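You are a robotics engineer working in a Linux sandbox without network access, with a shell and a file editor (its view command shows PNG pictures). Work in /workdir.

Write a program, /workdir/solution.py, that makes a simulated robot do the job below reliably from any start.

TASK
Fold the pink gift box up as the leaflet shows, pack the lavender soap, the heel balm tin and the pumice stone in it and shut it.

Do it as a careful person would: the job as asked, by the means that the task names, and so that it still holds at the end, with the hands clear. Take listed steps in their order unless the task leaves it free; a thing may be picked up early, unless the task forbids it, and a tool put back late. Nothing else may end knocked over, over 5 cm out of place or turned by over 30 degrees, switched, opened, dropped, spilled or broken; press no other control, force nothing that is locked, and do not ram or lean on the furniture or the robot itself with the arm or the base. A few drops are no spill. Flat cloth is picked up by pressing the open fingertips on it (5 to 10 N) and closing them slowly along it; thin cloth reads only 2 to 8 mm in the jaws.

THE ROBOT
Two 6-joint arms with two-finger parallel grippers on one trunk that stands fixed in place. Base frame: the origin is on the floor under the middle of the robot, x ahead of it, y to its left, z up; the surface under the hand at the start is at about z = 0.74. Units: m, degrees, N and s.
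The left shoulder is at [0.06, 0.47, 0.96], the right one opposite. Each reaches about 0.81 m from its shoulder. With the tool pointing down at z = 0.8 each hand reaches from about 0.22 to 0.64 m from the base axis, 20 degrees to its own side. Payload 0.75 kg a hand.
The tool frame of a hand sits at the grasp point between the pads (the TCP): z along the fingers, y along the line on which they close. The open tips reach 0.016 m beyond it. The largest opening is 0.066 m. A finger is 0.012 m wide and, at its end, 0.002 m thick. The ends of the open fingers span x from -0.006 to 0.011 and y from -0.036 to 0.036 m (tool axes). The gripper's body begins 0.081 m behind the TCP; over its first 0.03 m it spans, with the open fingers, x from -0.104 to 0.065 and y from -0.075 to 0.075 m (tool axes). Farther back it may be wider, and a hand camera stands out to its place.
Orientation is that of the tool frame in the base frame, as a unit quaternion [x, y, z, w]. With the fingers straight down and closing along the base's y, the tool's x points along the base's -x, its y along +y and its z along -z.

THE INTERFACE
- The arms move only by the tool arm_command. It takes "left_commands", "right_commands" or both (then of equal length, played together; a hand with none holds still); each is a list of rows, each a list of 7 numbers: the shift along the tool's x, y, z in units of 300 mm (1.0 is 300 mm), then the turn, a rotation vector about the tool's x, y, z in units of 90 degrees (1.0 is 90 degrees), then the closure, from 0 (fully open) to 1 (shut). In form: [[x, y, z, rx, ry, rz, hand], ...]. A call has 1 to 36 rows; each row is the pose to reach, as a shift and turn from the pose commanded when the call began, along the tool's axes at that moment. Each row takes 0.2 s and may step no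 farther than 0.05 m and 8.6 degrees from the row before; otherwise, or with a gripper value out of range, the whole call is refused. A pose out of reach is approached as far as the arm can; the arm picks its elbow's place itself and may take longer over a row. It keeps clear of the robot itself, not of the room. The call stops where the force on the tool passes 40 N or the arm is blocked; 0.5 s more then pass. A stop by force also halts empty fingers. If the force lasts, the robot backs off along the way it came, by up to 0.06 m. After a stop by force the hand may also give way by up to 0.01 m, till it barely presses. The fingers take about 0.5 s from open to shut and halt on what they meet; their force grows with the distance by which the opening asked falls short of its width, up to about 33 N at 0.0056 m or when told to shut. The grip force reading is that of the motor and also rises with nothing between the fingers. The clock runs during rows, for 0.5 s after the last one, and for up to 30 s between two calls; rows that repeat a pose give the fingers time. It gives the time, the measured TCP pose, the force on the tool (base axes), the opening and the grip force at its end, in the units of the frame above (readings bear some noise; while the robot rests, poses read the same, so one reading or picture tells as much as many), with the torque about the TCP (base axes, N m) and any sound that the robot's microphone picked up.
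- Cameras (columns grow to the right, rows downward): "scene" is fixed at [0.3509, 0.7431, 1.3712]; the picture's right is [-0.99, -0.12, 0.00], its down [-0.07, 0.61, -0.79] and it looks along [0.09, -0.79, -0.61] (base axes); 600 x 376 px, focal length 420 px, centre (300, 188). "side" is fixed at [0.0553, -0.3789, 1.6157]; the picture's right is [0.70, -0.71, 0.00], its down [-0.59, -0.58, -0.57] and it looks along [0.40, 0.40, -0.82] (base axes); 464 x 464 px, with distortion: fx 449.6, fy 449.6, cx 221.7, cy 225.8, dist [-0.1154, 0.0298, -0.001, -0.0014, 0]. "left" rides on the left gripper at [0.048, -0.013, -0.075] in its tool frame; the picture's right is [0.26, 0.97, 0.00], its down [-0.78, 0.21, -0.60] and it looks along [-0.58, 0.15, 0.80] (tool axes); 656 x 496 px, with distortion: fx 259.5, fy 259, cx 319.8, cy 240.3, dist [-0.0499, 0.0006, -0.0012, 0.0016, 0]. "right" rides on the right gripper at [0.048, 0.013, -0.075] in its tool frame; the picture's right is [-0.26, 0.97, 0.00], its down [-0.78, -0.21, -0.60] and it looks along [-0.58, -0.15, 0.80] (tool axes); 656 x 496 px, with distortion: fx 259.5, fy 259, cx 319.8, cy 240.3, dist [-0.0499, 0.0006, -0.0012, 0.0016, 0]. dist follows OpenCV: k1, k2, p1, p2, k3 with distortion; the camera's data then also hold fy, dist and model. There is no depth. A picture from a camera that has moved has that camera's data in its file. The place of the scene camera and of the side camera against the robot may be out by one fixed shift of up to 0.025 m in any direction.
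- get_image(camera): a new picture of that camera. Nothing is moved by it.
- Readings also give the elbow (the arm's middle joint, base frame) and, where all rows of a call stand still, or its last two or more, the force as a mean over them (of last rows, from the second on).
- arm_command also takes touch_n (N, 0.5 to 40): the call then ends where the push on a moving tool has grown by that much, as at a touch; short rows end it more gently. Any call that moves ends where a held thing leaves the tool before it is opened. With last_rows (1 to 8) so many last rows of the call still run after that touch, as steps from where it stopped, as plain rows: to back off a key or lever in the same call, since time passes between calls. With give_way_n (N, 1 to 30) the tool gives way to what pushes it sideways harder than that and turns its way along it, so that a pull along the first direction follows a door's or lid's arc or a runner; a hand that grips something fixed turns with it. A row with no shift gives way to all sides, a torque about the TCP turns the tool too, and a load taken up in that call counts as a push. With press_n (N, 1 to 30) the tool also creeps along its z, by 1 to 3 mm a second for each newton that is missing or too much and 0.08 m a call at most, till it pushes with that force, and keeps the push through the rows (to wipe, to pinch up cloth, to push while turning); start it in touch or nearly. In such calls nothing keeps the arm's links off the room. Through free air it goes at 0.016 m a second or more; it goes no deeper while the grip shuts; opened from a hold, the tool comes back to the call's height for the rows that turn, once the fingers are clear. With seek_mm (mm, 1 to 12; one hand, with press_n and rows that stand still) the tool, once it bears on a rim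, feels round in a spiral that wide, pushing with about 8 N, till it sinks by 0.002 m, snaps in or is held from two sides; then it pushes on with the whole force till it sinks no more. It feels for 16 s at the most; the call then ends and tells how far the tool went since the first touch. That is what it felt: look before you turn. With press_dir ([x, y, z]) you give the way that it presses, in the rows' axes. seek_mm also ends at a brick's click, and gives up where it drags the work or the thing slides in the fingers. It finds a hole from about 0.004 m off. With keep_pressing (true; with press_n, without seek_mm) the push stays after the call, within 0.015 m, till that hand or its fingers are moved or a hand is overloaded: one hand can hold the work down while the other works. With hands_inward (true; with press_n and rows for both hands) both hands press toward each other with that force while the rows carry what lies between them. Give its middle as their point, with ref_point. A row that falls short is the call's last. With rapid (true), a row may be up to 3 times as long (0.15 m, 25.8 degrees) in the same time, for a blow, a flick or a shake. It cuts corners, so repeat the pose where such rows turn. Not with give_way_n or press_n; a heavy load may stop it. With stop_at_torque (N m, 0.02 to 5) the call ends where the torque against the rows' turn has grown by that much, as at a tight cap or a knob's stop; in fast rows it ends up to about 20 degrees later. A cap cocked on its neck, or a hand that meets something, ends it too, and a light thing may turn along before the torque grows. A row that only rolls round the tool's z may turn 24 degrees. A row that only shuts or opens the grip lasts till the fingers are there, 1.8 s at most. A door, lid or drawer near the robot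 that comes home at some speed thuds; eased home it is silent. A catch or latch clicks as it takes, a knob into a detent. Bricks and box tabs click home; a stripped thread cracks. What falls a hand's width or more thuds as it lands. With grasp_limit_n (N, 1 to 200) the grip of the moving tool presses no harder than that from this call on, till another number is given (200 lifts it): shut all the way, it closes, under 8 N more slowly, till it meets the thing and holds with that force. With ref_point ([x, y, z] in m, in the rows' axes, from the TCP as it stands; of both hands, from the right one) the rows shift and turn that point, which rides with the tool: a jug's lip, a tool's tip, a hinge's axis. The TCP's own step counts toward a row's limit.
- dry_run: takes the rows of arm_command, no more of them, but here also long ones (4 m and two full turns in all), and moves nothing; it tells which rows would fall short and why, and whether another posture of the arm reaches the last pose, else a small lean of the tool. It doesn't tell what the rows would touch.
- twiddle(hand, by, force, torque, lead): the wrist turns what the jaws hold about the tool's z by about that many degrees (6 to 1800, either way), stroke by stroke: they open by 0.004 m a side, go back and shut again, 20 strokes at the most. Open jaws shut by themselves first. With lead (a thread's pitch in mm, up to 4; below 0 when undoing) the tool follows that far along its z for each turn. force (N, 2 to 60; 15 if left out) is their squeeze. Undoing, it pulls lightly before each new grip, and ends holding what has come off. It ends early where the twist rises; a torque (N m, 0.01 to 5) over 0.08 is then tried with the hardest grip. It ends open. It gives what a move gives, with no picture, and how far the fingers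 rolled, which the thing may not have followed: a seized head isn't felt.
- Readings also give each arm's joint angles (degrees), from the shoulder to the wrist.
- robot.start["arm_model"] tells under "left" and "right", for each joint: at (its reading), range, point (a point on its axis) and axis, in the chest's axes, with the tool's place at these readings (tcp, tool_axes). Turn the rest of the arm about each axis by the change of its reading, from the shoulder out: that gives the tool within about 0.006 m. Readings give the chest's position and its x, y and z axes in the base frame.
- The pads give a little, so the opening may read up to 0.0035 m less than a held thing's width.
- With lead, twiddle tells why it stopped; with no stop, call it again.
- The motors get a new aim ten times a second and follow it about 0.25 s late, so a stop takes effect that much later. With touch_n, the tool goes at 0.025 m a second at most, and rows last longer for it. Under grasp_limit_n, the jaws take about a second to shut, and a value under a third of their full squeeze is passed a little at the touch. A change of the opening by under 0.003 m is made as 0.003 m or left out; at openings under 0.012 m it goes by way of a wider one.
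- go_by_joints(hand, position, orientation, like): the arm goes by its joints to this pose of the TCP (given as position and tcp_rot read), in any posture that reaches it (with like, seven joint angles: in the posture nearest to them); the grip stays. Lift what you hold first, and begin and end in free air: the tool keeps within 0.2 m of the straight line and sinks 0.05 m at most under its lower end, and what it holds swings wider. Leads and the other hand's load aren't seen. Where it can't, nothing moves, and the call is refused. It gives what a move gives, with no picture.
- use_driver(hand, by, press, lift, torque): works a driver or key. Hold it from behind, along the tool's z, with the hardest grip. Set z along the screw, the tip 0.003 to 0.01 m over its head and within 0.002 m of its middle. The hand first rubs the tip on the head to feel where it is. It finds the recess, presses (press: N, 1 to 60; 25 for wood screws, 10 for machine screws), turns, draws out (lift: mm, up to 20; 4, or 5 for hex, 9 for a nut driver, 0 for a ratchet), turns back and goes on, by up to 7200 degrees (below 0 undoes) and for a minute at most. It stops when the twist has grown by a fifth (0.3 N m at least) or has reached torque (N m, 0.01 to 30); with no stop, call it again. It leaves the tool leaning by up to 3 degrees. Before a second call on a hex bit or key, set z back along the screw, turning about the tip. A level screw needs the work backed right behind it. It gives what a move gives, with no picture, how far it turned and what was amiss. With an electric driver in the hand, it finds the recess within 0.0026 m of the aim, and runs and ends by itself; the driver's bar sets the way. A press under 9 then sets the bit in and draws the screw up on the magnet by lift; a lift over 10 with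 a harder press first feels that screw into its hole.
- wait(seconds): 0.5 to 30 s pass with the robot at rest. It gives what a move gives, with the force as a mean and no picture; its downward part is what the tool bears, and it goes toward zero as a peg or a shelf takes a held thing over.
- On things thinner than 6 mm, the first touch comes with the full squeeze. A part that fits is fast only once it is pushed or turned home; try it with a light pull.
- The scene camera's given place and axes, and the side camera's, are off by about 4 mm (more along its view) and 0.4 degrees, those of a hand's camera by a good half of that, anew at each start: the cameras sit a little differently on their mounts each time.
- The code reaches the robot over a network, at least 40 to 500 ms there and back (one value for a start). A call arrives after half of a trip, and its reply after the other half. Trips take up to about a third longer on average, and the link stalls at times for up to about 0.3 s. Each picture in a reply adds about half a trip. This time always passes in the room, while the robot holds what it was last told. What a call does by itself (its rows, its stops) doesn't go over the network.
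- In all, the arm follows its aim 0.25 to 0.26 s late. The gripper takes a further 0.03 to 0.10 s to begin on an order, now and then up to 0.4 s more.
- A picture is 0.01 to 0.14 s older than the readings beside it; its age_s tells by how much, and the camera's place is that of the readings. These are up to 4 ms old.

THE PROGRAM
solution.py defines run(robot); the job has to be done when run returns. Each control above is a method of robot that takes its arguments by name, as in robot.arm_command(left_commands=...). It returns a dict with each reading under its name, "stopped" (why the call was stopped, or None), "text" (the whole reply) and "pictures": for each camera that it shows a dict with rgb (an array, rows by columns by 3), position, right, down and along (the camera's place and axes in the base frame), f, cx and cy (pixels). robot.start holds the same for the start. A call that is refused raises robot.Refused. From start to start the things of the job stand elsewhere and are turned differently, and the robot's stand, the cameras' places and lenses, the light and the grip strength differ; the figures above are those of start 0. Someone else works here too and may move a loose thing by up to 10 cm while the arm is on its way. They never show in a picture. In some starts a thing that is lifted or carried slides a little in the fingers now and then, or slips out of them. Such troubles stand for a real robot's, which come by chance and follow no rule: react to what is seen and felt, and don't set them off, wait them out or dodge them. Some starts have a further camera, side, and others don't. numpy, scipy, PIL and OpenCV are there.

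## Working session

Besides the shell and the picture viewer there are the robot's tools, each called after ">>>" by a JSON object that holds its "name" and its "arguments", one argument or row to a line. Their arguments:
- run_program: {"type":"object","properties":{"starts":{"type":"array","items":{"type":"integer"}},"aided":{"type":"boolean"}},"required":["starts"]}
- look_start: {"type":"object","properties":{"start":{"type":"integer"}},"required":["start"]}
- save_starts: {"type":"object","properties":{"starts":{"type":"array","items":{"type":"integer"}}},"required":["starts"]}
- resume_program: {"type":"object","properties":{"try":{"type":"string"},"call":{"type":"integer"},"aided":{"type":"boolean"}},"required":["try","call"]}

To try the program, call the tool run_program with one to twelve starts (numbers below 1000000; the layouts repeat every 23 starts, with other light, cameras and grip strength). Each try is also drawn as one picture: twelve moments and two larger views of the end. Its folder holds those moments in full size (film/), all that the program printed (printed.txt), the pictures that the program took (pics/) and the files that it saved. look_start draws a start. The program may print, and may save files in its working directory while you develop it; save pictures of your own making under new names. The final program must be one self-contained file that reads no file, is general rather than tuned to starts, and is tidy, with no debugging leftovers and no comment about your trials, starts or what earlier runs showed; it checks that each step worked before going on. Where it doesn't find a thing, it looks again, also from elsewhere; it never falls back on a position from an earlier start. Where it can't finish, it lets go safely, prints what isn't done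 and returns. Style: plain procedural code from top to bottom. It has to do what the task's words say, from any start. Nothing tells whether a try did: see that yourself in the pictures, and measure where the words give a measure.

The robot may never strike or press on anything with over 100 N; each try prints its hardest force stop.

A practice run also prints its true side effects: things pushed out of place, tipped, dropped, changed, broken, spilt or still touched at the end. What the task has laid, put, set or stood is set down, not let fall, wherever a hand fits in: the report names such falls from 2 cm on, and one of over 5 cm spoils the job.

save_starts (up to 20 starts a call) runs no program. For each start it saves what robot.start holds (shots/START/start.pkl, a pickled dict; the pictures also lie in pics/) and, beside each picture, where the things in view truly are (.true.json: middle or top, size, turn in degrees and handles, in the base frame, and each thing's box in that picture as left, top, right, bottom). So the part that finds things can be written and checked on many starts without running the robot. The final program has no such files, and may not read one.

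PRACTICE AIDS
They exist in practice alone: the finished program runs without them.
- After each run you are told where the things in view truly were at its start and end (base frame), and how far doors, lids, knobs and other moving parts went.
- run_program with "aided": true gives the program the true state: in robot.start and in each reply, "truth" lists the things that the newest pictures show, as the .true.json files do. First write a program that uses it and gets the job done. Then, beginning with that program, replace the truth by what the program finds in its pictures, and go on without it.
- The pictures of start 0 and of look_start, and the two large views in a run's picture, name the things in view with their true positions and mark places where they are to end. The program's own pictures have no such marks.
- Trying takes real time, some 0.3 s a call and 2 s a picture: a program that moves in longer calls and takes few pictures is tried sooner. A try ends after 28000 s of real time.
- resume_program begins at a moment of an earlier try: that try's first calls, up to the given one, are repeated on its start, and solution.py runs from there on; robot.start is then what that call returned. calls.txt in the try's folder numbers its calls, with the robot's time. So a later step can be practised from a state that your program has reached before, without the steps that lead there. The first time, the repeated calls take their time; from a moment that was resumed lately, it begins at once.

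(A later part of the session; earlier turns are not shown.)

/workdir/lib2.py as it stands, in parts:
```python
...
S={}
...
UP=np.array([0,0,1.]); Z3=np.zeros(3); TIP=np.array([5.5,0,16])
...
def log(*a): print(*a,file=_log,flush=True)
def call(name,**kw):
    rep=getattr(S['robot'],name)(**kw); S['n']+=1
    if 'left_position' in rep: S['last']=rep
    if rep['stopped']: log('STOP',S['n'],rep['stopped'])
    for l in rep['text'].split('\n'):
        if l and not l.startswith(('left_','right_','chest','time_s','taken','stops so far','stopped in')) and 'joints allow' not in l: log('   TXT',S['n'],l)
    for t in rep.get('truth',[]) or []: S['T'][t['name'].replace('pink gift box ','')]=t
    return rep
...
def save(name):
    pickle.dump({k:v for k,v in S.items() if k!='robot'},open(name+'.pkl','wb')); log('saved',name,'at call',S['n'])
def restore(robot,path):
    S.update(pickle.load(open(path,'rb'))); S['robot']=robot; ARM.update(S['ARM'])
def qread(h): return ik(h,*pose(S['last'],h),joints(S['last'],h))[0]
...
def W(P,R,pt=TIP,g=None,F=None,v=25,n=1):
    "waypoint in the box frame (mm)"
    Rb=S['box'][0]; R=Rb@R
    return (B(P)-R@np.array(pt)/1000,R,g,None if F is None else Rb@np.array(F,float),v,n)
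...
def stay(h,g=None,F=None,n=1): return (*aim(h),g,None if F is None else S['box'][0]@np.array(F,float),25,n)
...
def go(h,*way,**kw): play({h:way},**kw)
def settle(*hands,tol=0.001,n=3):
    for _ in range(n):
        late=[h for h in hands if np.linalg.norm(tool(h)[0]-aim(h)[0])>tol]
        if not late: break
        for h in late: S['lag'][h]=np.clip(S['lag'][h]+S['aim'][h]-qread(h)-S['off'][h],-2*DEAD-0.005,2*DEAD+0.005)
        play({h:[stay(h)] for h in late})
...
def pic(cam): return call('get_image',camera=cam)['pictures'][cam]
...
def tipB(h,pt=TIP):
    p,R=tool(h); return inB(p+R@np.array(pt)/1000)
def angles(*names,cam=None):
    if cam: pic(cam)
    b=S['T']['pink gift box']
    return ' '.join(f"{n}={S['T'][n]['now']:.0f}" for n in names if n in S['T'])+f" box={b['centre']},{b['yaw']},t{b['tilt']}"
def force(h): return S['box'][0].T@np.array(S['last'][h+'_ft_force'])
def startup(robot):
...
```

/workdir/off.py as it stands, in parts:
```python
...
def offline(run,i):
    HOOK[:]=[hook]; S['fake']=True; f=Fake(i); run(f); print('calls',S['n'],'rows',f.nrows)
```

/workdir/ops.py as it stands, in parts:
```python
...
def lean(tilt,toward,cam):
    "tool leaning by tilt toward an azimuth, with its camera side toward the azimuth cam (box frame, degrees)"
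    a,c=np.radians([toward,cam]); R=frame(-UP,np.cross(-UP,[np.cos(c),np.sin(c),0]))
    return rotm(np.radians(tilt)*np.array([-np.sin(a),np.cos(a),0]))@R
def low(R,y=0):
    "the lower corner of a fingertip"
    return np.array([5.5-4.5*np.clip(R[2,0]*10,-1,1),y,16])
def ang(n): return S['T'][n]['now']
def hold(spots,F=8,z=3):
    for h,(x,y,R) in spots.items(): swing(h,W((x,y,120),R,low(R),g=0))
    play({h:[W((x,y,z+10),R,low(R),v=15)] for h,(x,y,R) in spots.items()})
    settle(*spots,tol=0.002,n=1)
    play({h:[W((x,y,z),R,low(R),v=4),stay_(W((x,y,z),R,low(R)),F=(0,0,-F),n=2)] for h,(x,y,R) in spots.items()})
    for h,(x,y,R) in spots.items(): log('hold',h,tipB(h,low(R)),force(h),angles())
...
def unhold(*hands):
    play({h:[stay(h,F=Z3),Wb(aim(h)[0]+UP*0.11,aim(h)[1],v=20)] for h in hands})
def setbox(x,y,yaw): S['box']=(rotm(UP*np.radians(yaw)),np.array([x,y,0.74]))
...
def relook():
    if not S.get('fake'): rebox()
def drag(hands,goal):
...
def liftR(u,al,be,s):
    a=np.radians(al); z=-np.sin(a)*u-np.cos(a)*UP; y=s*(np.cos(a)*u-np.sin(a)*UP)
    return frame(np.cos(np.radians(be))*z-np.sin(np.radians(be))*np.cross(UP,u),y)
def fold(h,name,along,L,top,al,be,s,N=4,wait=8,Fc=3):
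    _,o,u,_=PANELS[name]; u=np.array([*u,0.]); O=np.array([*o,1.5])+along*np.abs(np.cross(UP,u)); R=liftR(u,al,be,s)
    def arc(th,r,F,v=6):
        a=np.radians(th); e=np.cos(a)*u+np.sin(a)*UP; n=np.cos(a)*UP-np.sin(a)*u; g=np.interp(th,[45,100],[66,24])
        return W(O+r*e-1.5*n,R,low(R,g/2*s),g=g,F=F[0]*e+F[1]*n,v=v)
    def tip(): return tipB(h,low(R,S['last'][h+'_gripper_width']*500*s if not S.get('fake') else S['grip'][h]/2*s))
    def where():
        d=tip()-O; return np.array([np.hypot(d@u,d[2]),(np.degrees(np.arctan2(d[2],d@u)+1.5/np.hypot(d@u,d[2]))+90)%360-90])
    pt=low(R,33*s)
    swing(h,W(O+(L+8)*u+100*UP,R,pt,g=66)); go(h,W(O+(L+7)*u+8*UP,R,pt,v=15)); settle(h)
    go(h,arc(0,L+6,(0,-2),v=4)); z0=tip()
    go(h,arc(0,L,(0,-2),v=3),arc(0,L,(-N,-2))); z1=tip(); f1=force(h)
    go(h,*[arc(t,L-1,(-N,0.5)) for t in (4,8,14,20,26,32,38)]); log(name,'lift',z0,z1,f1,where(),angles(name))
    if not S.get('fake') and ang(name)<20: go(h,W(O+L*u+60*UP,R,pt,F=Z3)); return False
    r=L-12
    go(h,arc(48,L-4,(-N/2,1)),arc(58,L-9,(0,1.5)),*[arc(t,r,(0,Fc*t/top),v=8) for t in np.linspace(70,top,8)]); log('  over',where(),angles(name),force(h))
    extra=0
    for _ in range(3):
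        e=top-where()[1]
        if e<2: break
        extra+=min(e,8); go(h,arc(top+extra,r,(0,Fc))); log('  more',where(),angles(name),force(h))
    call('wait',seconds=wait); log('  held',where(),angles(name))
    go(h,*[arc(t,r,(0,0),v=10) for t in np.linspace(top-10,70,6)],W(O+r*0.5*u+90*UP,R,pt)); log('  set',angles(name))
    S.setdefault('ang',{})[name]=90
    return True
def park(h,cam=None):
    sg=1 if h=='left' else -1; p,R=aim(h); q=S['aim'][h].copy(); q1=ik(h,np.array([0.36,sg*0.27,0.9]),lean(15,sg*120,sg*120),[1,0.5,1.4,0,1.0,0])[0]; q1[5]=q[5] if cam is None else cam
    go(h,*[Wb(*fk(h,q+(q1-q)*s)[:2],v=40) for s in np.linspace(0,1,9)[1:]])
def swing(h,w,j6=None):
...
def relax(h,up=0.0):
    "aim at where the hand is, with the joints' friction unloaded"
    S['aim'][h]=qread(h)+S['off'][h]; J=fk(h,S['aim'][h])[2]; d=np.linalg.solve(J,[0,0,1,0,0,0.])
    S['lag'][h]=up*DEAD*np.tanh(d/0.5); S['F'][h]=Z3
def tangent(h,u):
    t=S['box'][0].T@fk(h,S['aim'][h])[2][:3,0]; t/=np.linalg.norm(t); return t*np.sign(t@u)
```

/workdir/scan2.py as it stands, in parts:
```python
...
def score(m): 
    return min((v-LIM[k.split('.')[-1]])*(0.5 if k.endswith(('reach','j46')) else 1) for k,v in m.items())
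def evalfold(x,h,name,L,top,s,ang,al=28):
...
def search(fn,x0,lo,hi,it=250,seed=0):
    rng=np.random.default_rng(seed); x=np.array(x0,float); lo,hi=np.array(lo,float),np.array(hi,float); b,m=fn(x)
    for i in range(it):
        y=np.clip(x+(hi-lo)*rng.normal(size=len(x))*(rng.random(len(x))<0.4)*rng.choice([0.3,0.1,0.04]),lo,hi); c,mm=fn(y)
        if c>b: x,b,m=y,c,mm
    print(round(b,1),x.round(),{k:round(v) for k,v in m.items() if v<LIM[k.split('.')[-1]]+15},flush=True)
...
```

```bash
cd /workdir && cat > scan3.py <<'E'
from scan2 import *
def both(x,s1,s2,al):
    bx,by,a1,b1,a2,b2,hx,hy,tilt,tow,cam=x
    c1,m1=evalfold([bx,by,a1,b1,hx,hy,tilt,tow,cam],'left','left side',48,150,s1,{},al); c2,m2=evalfold([bx,by,a2,b2,hx,hy,tilt,tow,cam],'left','right side',48,150,s2,{'left side':90},al)
    if not m1 or not m2: return -100,{}
    m={k:min(m1[k],m2[k]) for k in m1}; m['l.leaflet']+=20
    return score(m)-0.05*max(a1-hy,a2-hy),m
al=float(sys.argv[1])
for s1,s2 in ((-1,1),(-1,-1),(1,-1)):
    for cam in (-120,110):
        print(s1,s2,end=' ')
        search(lambda x:both(x,s1,s2,al),[410,80,40,-10,40,28,0,-50,22,-115,cam],[390,40,-20,-35,-20,0,-30,-65,0,-170,cam-90],[440,120,55,10,55,35,30,20,35,-50,cam+90],it=130)
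E
(timeout 550 python3 scan3.py 12 > v/near.txt &) ; timeout 550 python3 scan3.py 18; sleep 5; echo; cat v/near.txt
```

```text
-1 1 -17.7 [ 415.  100.   37.  -29.   37.   35.   -5.  -32.   29. -132. -130.] {'l.j5': 6, 'l.platf': 11, 'l.leaflet': 11, 'r.card': 5, 'hands': 22}
-1 1 -15.9 [415. 100. -20. -19.   7.  34.  30. -26.  35. -80. 159.] {'l.reach': 22, 'l.j5': 12, 'l.platf': 11, 'l.leaflet': 11, 'r.reach': 18, 'r.table': 30, 'r.card': 21, 'hands': 17}
-1 -1 -16.9 [ 415.   92.   -4.  -29.   23.   32.    7.  -32.   35.  -72. -100.] {'l.reach': 27, 'l.j5': 4, 'l.table': 34, 'l.platf': 11, 'l.leaflet': 12, 'r.reach': 23, 'r.card': 4, 'hands': 20}
-1 -1 -16.1 [ 416.   73.  -14.  -32.   21.   35.    5.  -31.   31. -103.   85.] {'l.reach': 23, 'l.j5': 5, 'l.table': 26, 'l.platf': 12, 'l.leaflet': 12, 'r.j5': 31, 'r.table': 36, 'r.card': 13, 'hands': 18}
1 -1 -15.9 [414. 103.  -1. -35.   6.  35.  25. -54.  31. -94. -58.] {'l.reach': 30, 'l.j5': 13, 'l.j46': 23, 'l.table': 26, 'l.platf': 12, 'l.leaflet': 14, 'hands': 23}
1 -1 -18.1 [ 415.  118.   54.  -23.   53.   35.   -6.  -37.   29. -118.  139.] {'l.j5': 5, 'l.j46': 12, 'l.table': 26, 'l.platf': 11, 'l.leaflet': 12, 'r.card': 2}

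-1 1 -9.2 [ 416.   73.   38.  -18.   33.   35.    2.  -44.   35. -115. -127.] {'l.j5': 13, 'l.platf': 24, 'l.leaflet': 20, 'r.j5': 19, 'r.card': 14, 'hands': 29}
-1 1 -8.4 [ 412.   74.   24.  -18.   36.   23.    4.  -35.   35. -106.  158.] {'l.reach': 22, 'l.j5': 14, 'l.platf': 20, 'l.leaflet': 23, 'r.j5': 24, 'r.table': 30, 'r.card': 14, 'hands': 36}
-1 -1 -5.8 [ 414.   62.  -10.  -16.    4.   27.   14.  -47.   35.  -64. -194.] {'l.reach': 12, 'l.j5': 23, 'l.platf': 22, 'l.leaflet': 22, 'r.table': 32, 'r.card': 21, 'hands': 22}
-1 -1 -7.3 [ 413.   73.   23.  -18.   25.   23.    5.  -36.   35. -109.  163.] {'l.reach': 22, 'l.j5': 14, 'l.platf': 21, 'l.leaflet': 23, 'r.j5': 22, 'r.table': 31, 'r.card': 19, 'hands': 33}
1 -1 -5.4 [ 414.   82.    3.  -13.   -5.   24.    3.  -38.   35.  -90. -198.] {'l.reach': 12, 'l.j5': 21, 'l.j46': 18, 'l.platf': 22, 'l.leaflet': 22, 'r.table': 29, 'hands': 23}
```

```bash
cd /workdir && python3 - <<'E'
s=open('ops.py').read()
i=s.index('def fold('); j=s.index('def park(')
s=s[:i]+s[j:]+'''
def fake(): return S.get('fake')
def opening(h): return S['grip'][h] if fake() else S['last'][h+'_gripper_width']*1000
def pry(h,O,u,L,R,s,N,name,top=42):
    pt=low(R,33*s)
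    def tip(): d=tipB(h,pt)-O; return np.array([d@u-L,d@np.cross(UP,u),d[2]+1.5])
    go(h,W(O+(L+4)*u+40*UP,R,pt,g=66,F=Z3),W(O+(L+3.5)*u+6*UP,R,pt,v=10)); settle(h)
    go(h,W(O+(L+3.5)*u-2*UP,R,pt,v=3,F=(0,0,-1))); m=f'{name} touch {tip()}'
    relax(h,0.5); go(h,stay(h),stay(h,F=tangent(h,-u)*4.5,n=3)); S['aim'][h]=qread(h)+S['off'][h]; m+=f' push {tip()}'
    P=tipB(h,pt); way=[stay(h,F=-N*u-2*UP,n=3)]
    for th in np.arange(4,top+1,4):
        a=np.radians(th); e,n=u*np.cos(a)+UP*np.sin(a),UP*np.cos(a)-u*np.sin(a); way.append(W(P+L*(e-u),R,pt,F=-N*e+n*min(4,th/3)*N/12))
    go(h,*way,(*way[-1][:5],6)); m+=f' | {tip()} {force(h)} {0 if fake() else ang(name):.0f}'
    go(h,stay(h,F=Z3,n=2),W(O+(L+14)*u+25*UP,R,pt,v=8)); log(m,'' if fake() else angles(name))
def fold(h,name,along,L,top,al,be,s,N=12,wait=8,Fc=3,holder=None):
    _,o,u,_=PANELS[name]; u=np.array([*u,0.]); O=np.array([*o,1.5])+along*np.abs(np.cross(UP,u)); R=liftR(u,al,be,s); pt=low(R,33*s); r=L-11
    slope=np.radians(al+5); down=-np.sin(slope)*u-np.cos(slope)*UP
    def arc(th,F,v=8):
        a=np.radians(th); e=np.cos(a)*u+np.sin(a)*UP; n=np.cos(a)*UP-np.sin(a)*u; g=np.interp(th,[60,110],[66,26])
        P=O+r*e-1.5*n if th>85-al else O+L*e-1.5*n+11*down
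        return W(P,R,low(R,g/2*s),g=g,F=F[0]*e+F[1]*n,v=v)
    def where():
        d=tipB(h,low(R,opening(h)/2*s))-O; return np.array([np.hypot(d@u,d[2]),(np.degrees(np.arctan2(d[2],d@u)+1.5/np.hypot(d@u,d[2]))+90)%360-90])
    swing(h,W(O+(L+4)*u+100*UP,R,pt,g=66)); pry(h,O,u,L,R,s,N,name)
    go(h,W(O+(L+10)*u+2*UP,R,pt,v=8),W(O+(L-3)*u+1*UP,R,pt,v=5),*[arc(t,(-6*np.interp(t,[30,70],[1,0]),Fc),v=6) for t in range(20,71,10)],*[arc(t,(0,Fc)) for t in np.linspace(80,top,8)]); log('  over',where(),angles(name),force(h))
    extra=0
    for _ in range(3):
        e=top-where()[1]
        if e<2: break
        extra+=min(e,8); go(h,arc(top+extra,(0,Fc))); log('  more',where(),angles(name),force(h))
    call('wait',seconds=wait); log('  held',where(),angles(name))
    go(h,*[arc(t,(0,0),v=10) for t in np.linspace(top-10,70,6)],W(O+r*0.5*u+90*UP,R,pt)); log('  set',angles(name))
    S.setdefault('ang',{})[name]=90
def ear(h,sx,sy,R,top=162,wait=6):
    name=('left' if sx<0 else 'right')+(' front ear' if sy<0 else ' back ear'); s=np.sign(-sx*R[0,1])
    def w(a,b,g,z=33,v=8): return W((sx*(91.5-a),sy*(73.3+b),z),R,(5.5,s*g/2,16),g=g,v=v)
    end=1.5+42*np.sin(np.radians(top))
    swing(h,w(-18,45,14,110)); go(h,w(-18,45,14,60,25),w(-18,45,14),w(0,47,18),w(14,46,28),w(30,31,44),w(40,10,52),w(42,-1,50),w(38,-13,41),w(29,-25,30),w(end,-32,end+0.5,v=4))
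    go(h,stay(h,n=2)); m=f'{name} {tipB(h,(5.5,s*opening(h)/2,16))} w={opening(h):.1f} '+('' if fake() else f'{ang(name):.0f}')
    call('wait',seconds=wait); m+='' if fake() else f' {ang(name):.0f}'
    go(h,w(29,-25,36),w(40,-8,50),w(42,16,52),w(42,16,52,90,20)); log(m,angles(name,name.split()[0]+' side')); S['ang'][name]=90
'''
open('ops.py','w').write(s)
E
cat > solution.py <<'E'
import sys; sys.path.insert(0,'/workdir')
from ops import *
def run(robot):
    if fake():
        startup(robot); S['ang']={}; setbox(0.452,0.06,0); hold({'left':(50,4,lean(17,95,-130))})
    else: restore(robot,'/workdir/runs/016_start6/A.pkl')
    go('left',stay('left',F=(0,0,-17),n=3))
    fold('right','left side',4,48,152,18,0,1); relook(); park('right'); save('B')
    go('left',stay('left',F=(0,0,-6),n=3)); drag(['left'],np.array([0.368,0.08,0])); unhold('left'); park('left'); relook()
    hold({'right':(-35,-15,lean(22,-113,99))},F=17); relook(); save('C')
    fold('left','right side',12,48,152,18,28,-1); relook(); save('D')
    park('left'); unhold('right'); hold({'right':(0,-50,lean(22,-100,99))},F=10); relook()
    for sx in (1,-1): ear('left',sx,1,lean(15,90,90)); relook()
    park('left'); unhold('right'); park('right'); hold({'left':(0,55,lean(28,100,-100))},F=12); relook(); save('E')
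    for sx in (1,-1): ear('right',sx,-1,lean(20,-90,-90)); relook()
    save('F'); park('right'); pic('scene')
if __name__=='__main__':
    import off; off.offline(run,int(sys.argv[1]))
E
python3 solution.py 6
```

```text
Traceback (most recent call last):
  File "/workdir/solution.py", line 18, in <module>
    import off; off.offline(run,int(sys.argv[1]))
                ~~~~~~~~~~~^^^^^^^^^^^^^^^^^^^^^^
  File "/workdir/off.py", line 65, in offline
    HOOK[:]=[hook]; S['fake']=True; f=Fake(i); run(f); print('calls',S['n'],'rows',f.nrows)
                                               ~~~^^^
  File "/workdir/solution.py", line 8, in run
    fold('right','left side',4,48,152,18,0,1); relook(); park('right'); save('B')
    ~~~~^^^^^^^^^^^^^^^^^^^^^^^^^^^^^^^^^^^^^
  File "/workdir/ops.py", line 79, in fold
    go(h,W(O+(L+10)*u+2*UP,R,pt,v=8),W(O+(L-3)*u+1*UP,R,pt,v=5),*[arc(t,(-6*np.interp(t,[30,70],[1,0]),Fc),v=6) for t in range(20,71,10)],*[arc(t,(0,Fc)) for t in np.linspace(80,top,8)]); log('  over',where(),angles(name),force(h))
    ~~^^^^^^^^^^^^^^^^^^^^^^^^^^^^^^^^^^^^^^^^^^^^^^^^^^^^^^^^^^^^^^^^^^^^^^^^^^^^^^^^^^^^^^^^^^^^^^^^^^^^^^^^^^^^^^^^^^^^^^^^^^^^^^^^^^^^^^^^^^^^^^^^^^^^^^^^^^^^^^^^^^^^^^^^^^^^^^^^^^^^
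  File "/workdir/lib2.py", line 78, in go
    def go(h,*way,**kw): play({h:way},**kw)
                         ~~~~^^^^^^^^^^^^^^
  File "/workdir/lib2.py", line 62, in play
    if e>5e-4: raise RuntimeError(f'unreachable {h} {p*1000} {np.degrees(q1)} {e}')
               ^^^^^^^^^^^^^^^^^^^^^^^^^^^^^^^^^^^^^^^^^^^^^^^^^^^^^^^^^^^^^^^^^^^^
RuntimeError: unreachable right [391.3  69.5 789.5] [ 63.4  70.   22.2 -16.4  78.6 -24.4] 0.01772497135437976
```

```bash
cd /workdir && sed -i "s/fold('right','left side',4,48,152,18,0,1)/fold('right','left side',-15,48,152,18,20,1)/" solution.py && python3 solution.py 6 2>&1 | tail -30 | cut -c1-200
```

```text
  tight ['fold:79', 'run:8', 'offline:65'] {'hands': 21}
step too long
  tight ['ear:92', 'run:13', 'offline:65'] {'l.platf': 21}
  tight ['ear:92', 'run:15', 'offline:65'] {'r.platf': 17}
calls 81 rows 755
```

```bash
cd /workdir && ls && wc -l *.py && cat lib2.py
```

```text
A.pkl
B.pkl
C.pkl
D.pkl
D0.pkl
E.pkl
F.pkl
L
__pycache__
ana1.py
ana2.py
ana3.py
ana4.py
ana5.py
cal.pkl
kin.py
lib0.py
lib1.py
lib2.py
log.txt
model.py
mont.py
off.py
ops.py
pics
runs
scan1.py
scan2.py
scan3.py
shots
solution.py
start0
tmpl.py
v
vis0.py
   11 ana1.py
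   19 ana2.py
   19 ana3.py
   18 ana4.py
   16 ana5.py
   34 kin.py
   20 lib0.py
  114 lib1.py
  116 lib2.py
   23 model.py
   15 mont.py
   65 off.py
   95 ops.py
   18 scan1.py
   39 scan2.py
   12 scan3.py
   18 solution.py
   62 tmpl.py
   30 vis0.py
  744 total
import numpy as np, pickle, os
from kin import *
from model import *
from scipy.optimize import least_squares
import tmpl
tmpl.P2[:,1]+=0.0007
from vis0 import *
np.set_printoptions(linewidth=200,suppress=True,precision=1)
HANDS=('left','right')
S={}
DEAD=np.radians([0.3,0.8,0.55,0.3,0.2,0.3]); SAG=np.radians([0,-1.1,-0.5,0,-0.1,0])
KP=np.array([80.,190,160,25,70,10])
UP=np.array([0,0,1.]); Z3=np.zeros(3); TIP=np.array([5.5,0,16])
HOOK=[]
_log=open('log.txt','w')
def log(*a): print(*a,file=_log,flush=True)
def call(name,**kw):
    rep=getattr(S['robot'],name)(**kw); S['n']+=1
    if 'left_position' in rep: S['last']=rep
    if rep['stopped']: log('STOP',S['n'],rep['stopped'])
    for l in rep['text'].split('\n'):
        if l and not l.startswith(('left_','right_','chest','time_s','taken','stops so far','stopped in')) and 'joints allow' not in l: log('   TXT',S['n'],l)
    for t in rep.get('truth',[]) or []: S['T'][t['name'].replace('pink gift box ','')]=t
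    return rep
def init(robot):
    S.update(robot=robot,n=0,last=robot.start,T={},grip={h:66. for h in HANDS},F={h:Z3 for h in HANDS},off={h:np.zeros(6) for h in HANDS},mount={h:np.zeros(3) for h in HANDS},cmd={},aim={},lag={},obs={h:[] for h in HANDS},hist=[])
    load_arms(robot.start); S['ARM']=ARM
    for t in robot.start.get('truth',[]): S['T'][t['name'].replace('pink gift box ','')]=t
def save(name):
    pickle.dump({k:v for k,v in S.items() if k!='robot'},open(name+'.pkl','wb')); log('saved',name,'at call',S['n'])
def restore(robot,path):
    S.update(pickle.load(open(path,'rb'))); S['robot']=robot; ARM.update(S['ARM'])
def qread(h): return ik(h,*pose(S['last'],h),joints(S['last'],h))[0]
def tool(h): return fk(h,qread(h)+S['off'][h])[:2]
def aim(h): return fk(h,S['aim'][h])[:2]
def reset(h,p,R):
    call('go_by_joints',hand=h,position=list(map(float,p)),orientation=list(map(float,Rot.from_matrix(R).as_quat())))
    S['cmd'][h]=(np.array(p),R); q=qread(h); S['lag'][h]=ik(h,p,R,q)[0]-q-SAG; S['aim'][h]=q+S['off'][h]
def B(P):
    R,t=S['box']; return R@np.array(P,float)/1000+t
def inB(p):
    R,t=S['box']; return R.T@(p-t)*1000
def W(P,R,pt=TIP,g=None,F=None,v=25,n=1):
    "waypoint in the box frame (mm)"
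    Rb=S['box'][0]; R=Rb@R
    return (B(P)-R@np.array(pt)/1000,R,g,None if F is None else Rb@np.array(F,float),v,n)
def Wb(p,R,g=None,F=None,v=25,n=1): return (np.array(p,float),R,g,None if F is None else np.array(F,float),v,n)
def stay(h,g=None,F=None,n=1): return (*aim(h),g,None if F is None else S['box'][0]@np.array(F,float),25,n)
def rows(h,way):
    p0,R0=aim(h); g0,F0=S['grip'][h],S['F'][h]; out=[]
    for p,R,g,F,v,n in way:
        g=g0 if g is None else g; F=F0 if F is None else F; rv=Rot.from_matrix(R0.T@R).as_rotvec()
        n=int(max(n,np.ceil(np.linalg.norm(p-p0)*1000/v),np.ceil(np.degrees(np.linalg.norm(rv))/6)))
        out+=[(p0+(p-p0)*s,R0@rotm(rv*s),g0+(g-g0)*s,F0+(F-F0)*s) for s in np.arange(1,n+1)/n]; p0,R0,g0,F0=p,R,g,F
    return out
def play(ways,**kw):
    paths={h:rows(h,w) for h,w in ways.items()}; n=max(map(len,paths.values())); cmds={}; qs={}
    for h,path in paths.items():
        path=path+[path[-1]]*(n-len(path)); q=S['aim'][h]; lag=S['lag'][h]; cmds[h]=[]; qs[h]=[]
        for p,R,g,F in path:
            q1,e=ik(h,p,R,q)
            if e>5e-4: raise RuntimeError(f'unreachable {h} {p*1000} {np.degrees(q1)} {e}')
            d=q1-q; lag=lag+(DEAD*np.sign(d)-lag)*(1-np.exp(-np.abs(d)/np.radians(0.4))); q=q1
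            cmds[h].append((*fk(h,q-S['off'][h]+SAG+lag+fk(h,q)[2][:3].T@F/KP)[:2],1-g/66)); qs[h].append((q,g))
        S['aim'][h]=q; S['lag'][h]=lag; S['F'][h]=F; S['grip'][h]=g
    for f in HOOK: f(qs)
    for i in range(0,n,36):
        args={}
        for h in paths:
            p0,R0=S['cmd'][h]
            args[h+'_commands']=[list(map(float,[*(R0.T@(p-p0)/0.3),*(Rot.from_matrix(R0.T@R).as_rotvec()/(np.pi/2)),min(1,max(0,g))])) for p,R,g in cmds[h][i:i+36]]
            S['cmd'][h]=cmds[h][i:i+36][-1][:2]
        rep=call('arm_command',**args,**kw)
        if rep['stopped']:
            for h in paths: S['cmd'][h]=pose(rep,h); S['aim'][h]=qread(h)+S['off'][h]; S['lag'][h]=-SAG; S['F'][h]=Z3
            break
    for h in paths: S['hist'].append((h,S['aim'][h]-S['off'][h],ik(h,*S['cmd'][h],S['aim'][h])[0],qread(h),S['last'][h+'_ft_force'],S['last'][h+'_wrist_torque']))
def go(h,*way,**kw): play({h:way},**kw)
def settle(*hands,tol=0.001,n=3):
    for _ in range(n):
        late=[h for h in hands if np.linalg.norm(tool(h)[0]-aim(h)[0])>tol]
        if not late: break
        for h in late: S['lag'][h]=np.clip(S['lag'][h]+S['aim'][h]-qread(h)-S['off'][h],-2*DEAD-0.005,2*DEAD+0.005)
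        play({h:[stay(h)] for h in late})
def rebox():
    b=S['T']['pink gift box']; a=np.radians(b['yaw']); S['box']=rotm(np.array([0,0,a])),np.array([*b['centre'][:2],0.74])
def pic(cam): return call('get_image',camera=cam)['pictures'][cam]
def calib(h):
    c=pic(h)
    if c is None: return
    Rb,tb=S['box']; f=tmpl.fit(c,Rb,tb); Rc,tc,_,_,n,md=f
    pm,Rm=pose(S['last'],h); rel=camR(c).T@(pm-np.array(c['position'])); S['obs'][h].append((qread(h),Rb@(tc+Rc@rel)+tb,Rb@Rc@camR(c).T@Rm))
    sig=np.r_[np.radians([0.8,0.8,0.8,2.5,2,2.5]),[0.002]*3]
    def res(x):
        r=[x/sig]
        for q,pt,Rt in S['obs'][h]:
            p,R,_,_=fk(h,q+x[:6]); r+=[(p+R@x[6:]-pt)/0.001,Rot.from_matrix(R@Rt.T).as_rotvec()/0.005]
        return np.concatenate(r)
    x=least_squares(res,np.zeros(9),x_scale=sig).x
    S['aim'][h]=S['aim'][h]+x[:6]-S['off'][h]; S['off'][h]=x[:6]; S['mount'][h]=x[6:]
    log('calib',h,n,round(md,2),np.degrees(x[:6]),x[6:]*1000)
def tipB(h,pt=TIP):
    p,R=tool(h); return inB(p+R@np.array(pt)/1000)
def angles(*names,cam=None):
    if cam: pic(cam)
    b=S['T']['pink gift box']
    return ' '.join(f"{n}={S['T'][n]['now']:.0f}" for n in names if n in S['T'])+f" box={b['centre']},{b['yaw']},t{b['tilt']}"
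def force(h): return S['box'][0].T@np.array(S['last'][h+'_ft_force'])
def startup(robot):
    init(robot); D=frame([0,0,-1],[0,1,0]); rebox()
    reset('left',[0.35,0.3,1.0],D); reset('right',[0.35,-0.3,1.0],D)
    for h,sg in (('left',1),('right',-1)):
        for p,z,y in (((-20,sg*70,150),(0.2,-sg*0.3,-1),(sg*0.6,1,0)),((-30,sg*40,100),(0.1,-sg*0.4,-1),(1,0,0)),((-50,sg*80,120),(0.3,-sg*0.3,-1),(0,1,0))):
            Rb,tb=S['box']; go(h,Wb(np.array(p)/1000+[min(tb[0],0.44),tb[1],0.74],frame(z,np.array(y)*(sg if y[1]==0 else 1)))); calib(h)
        go(h,Wb([0.35,sg*0.3,0.95],D))
    save('cal')
```

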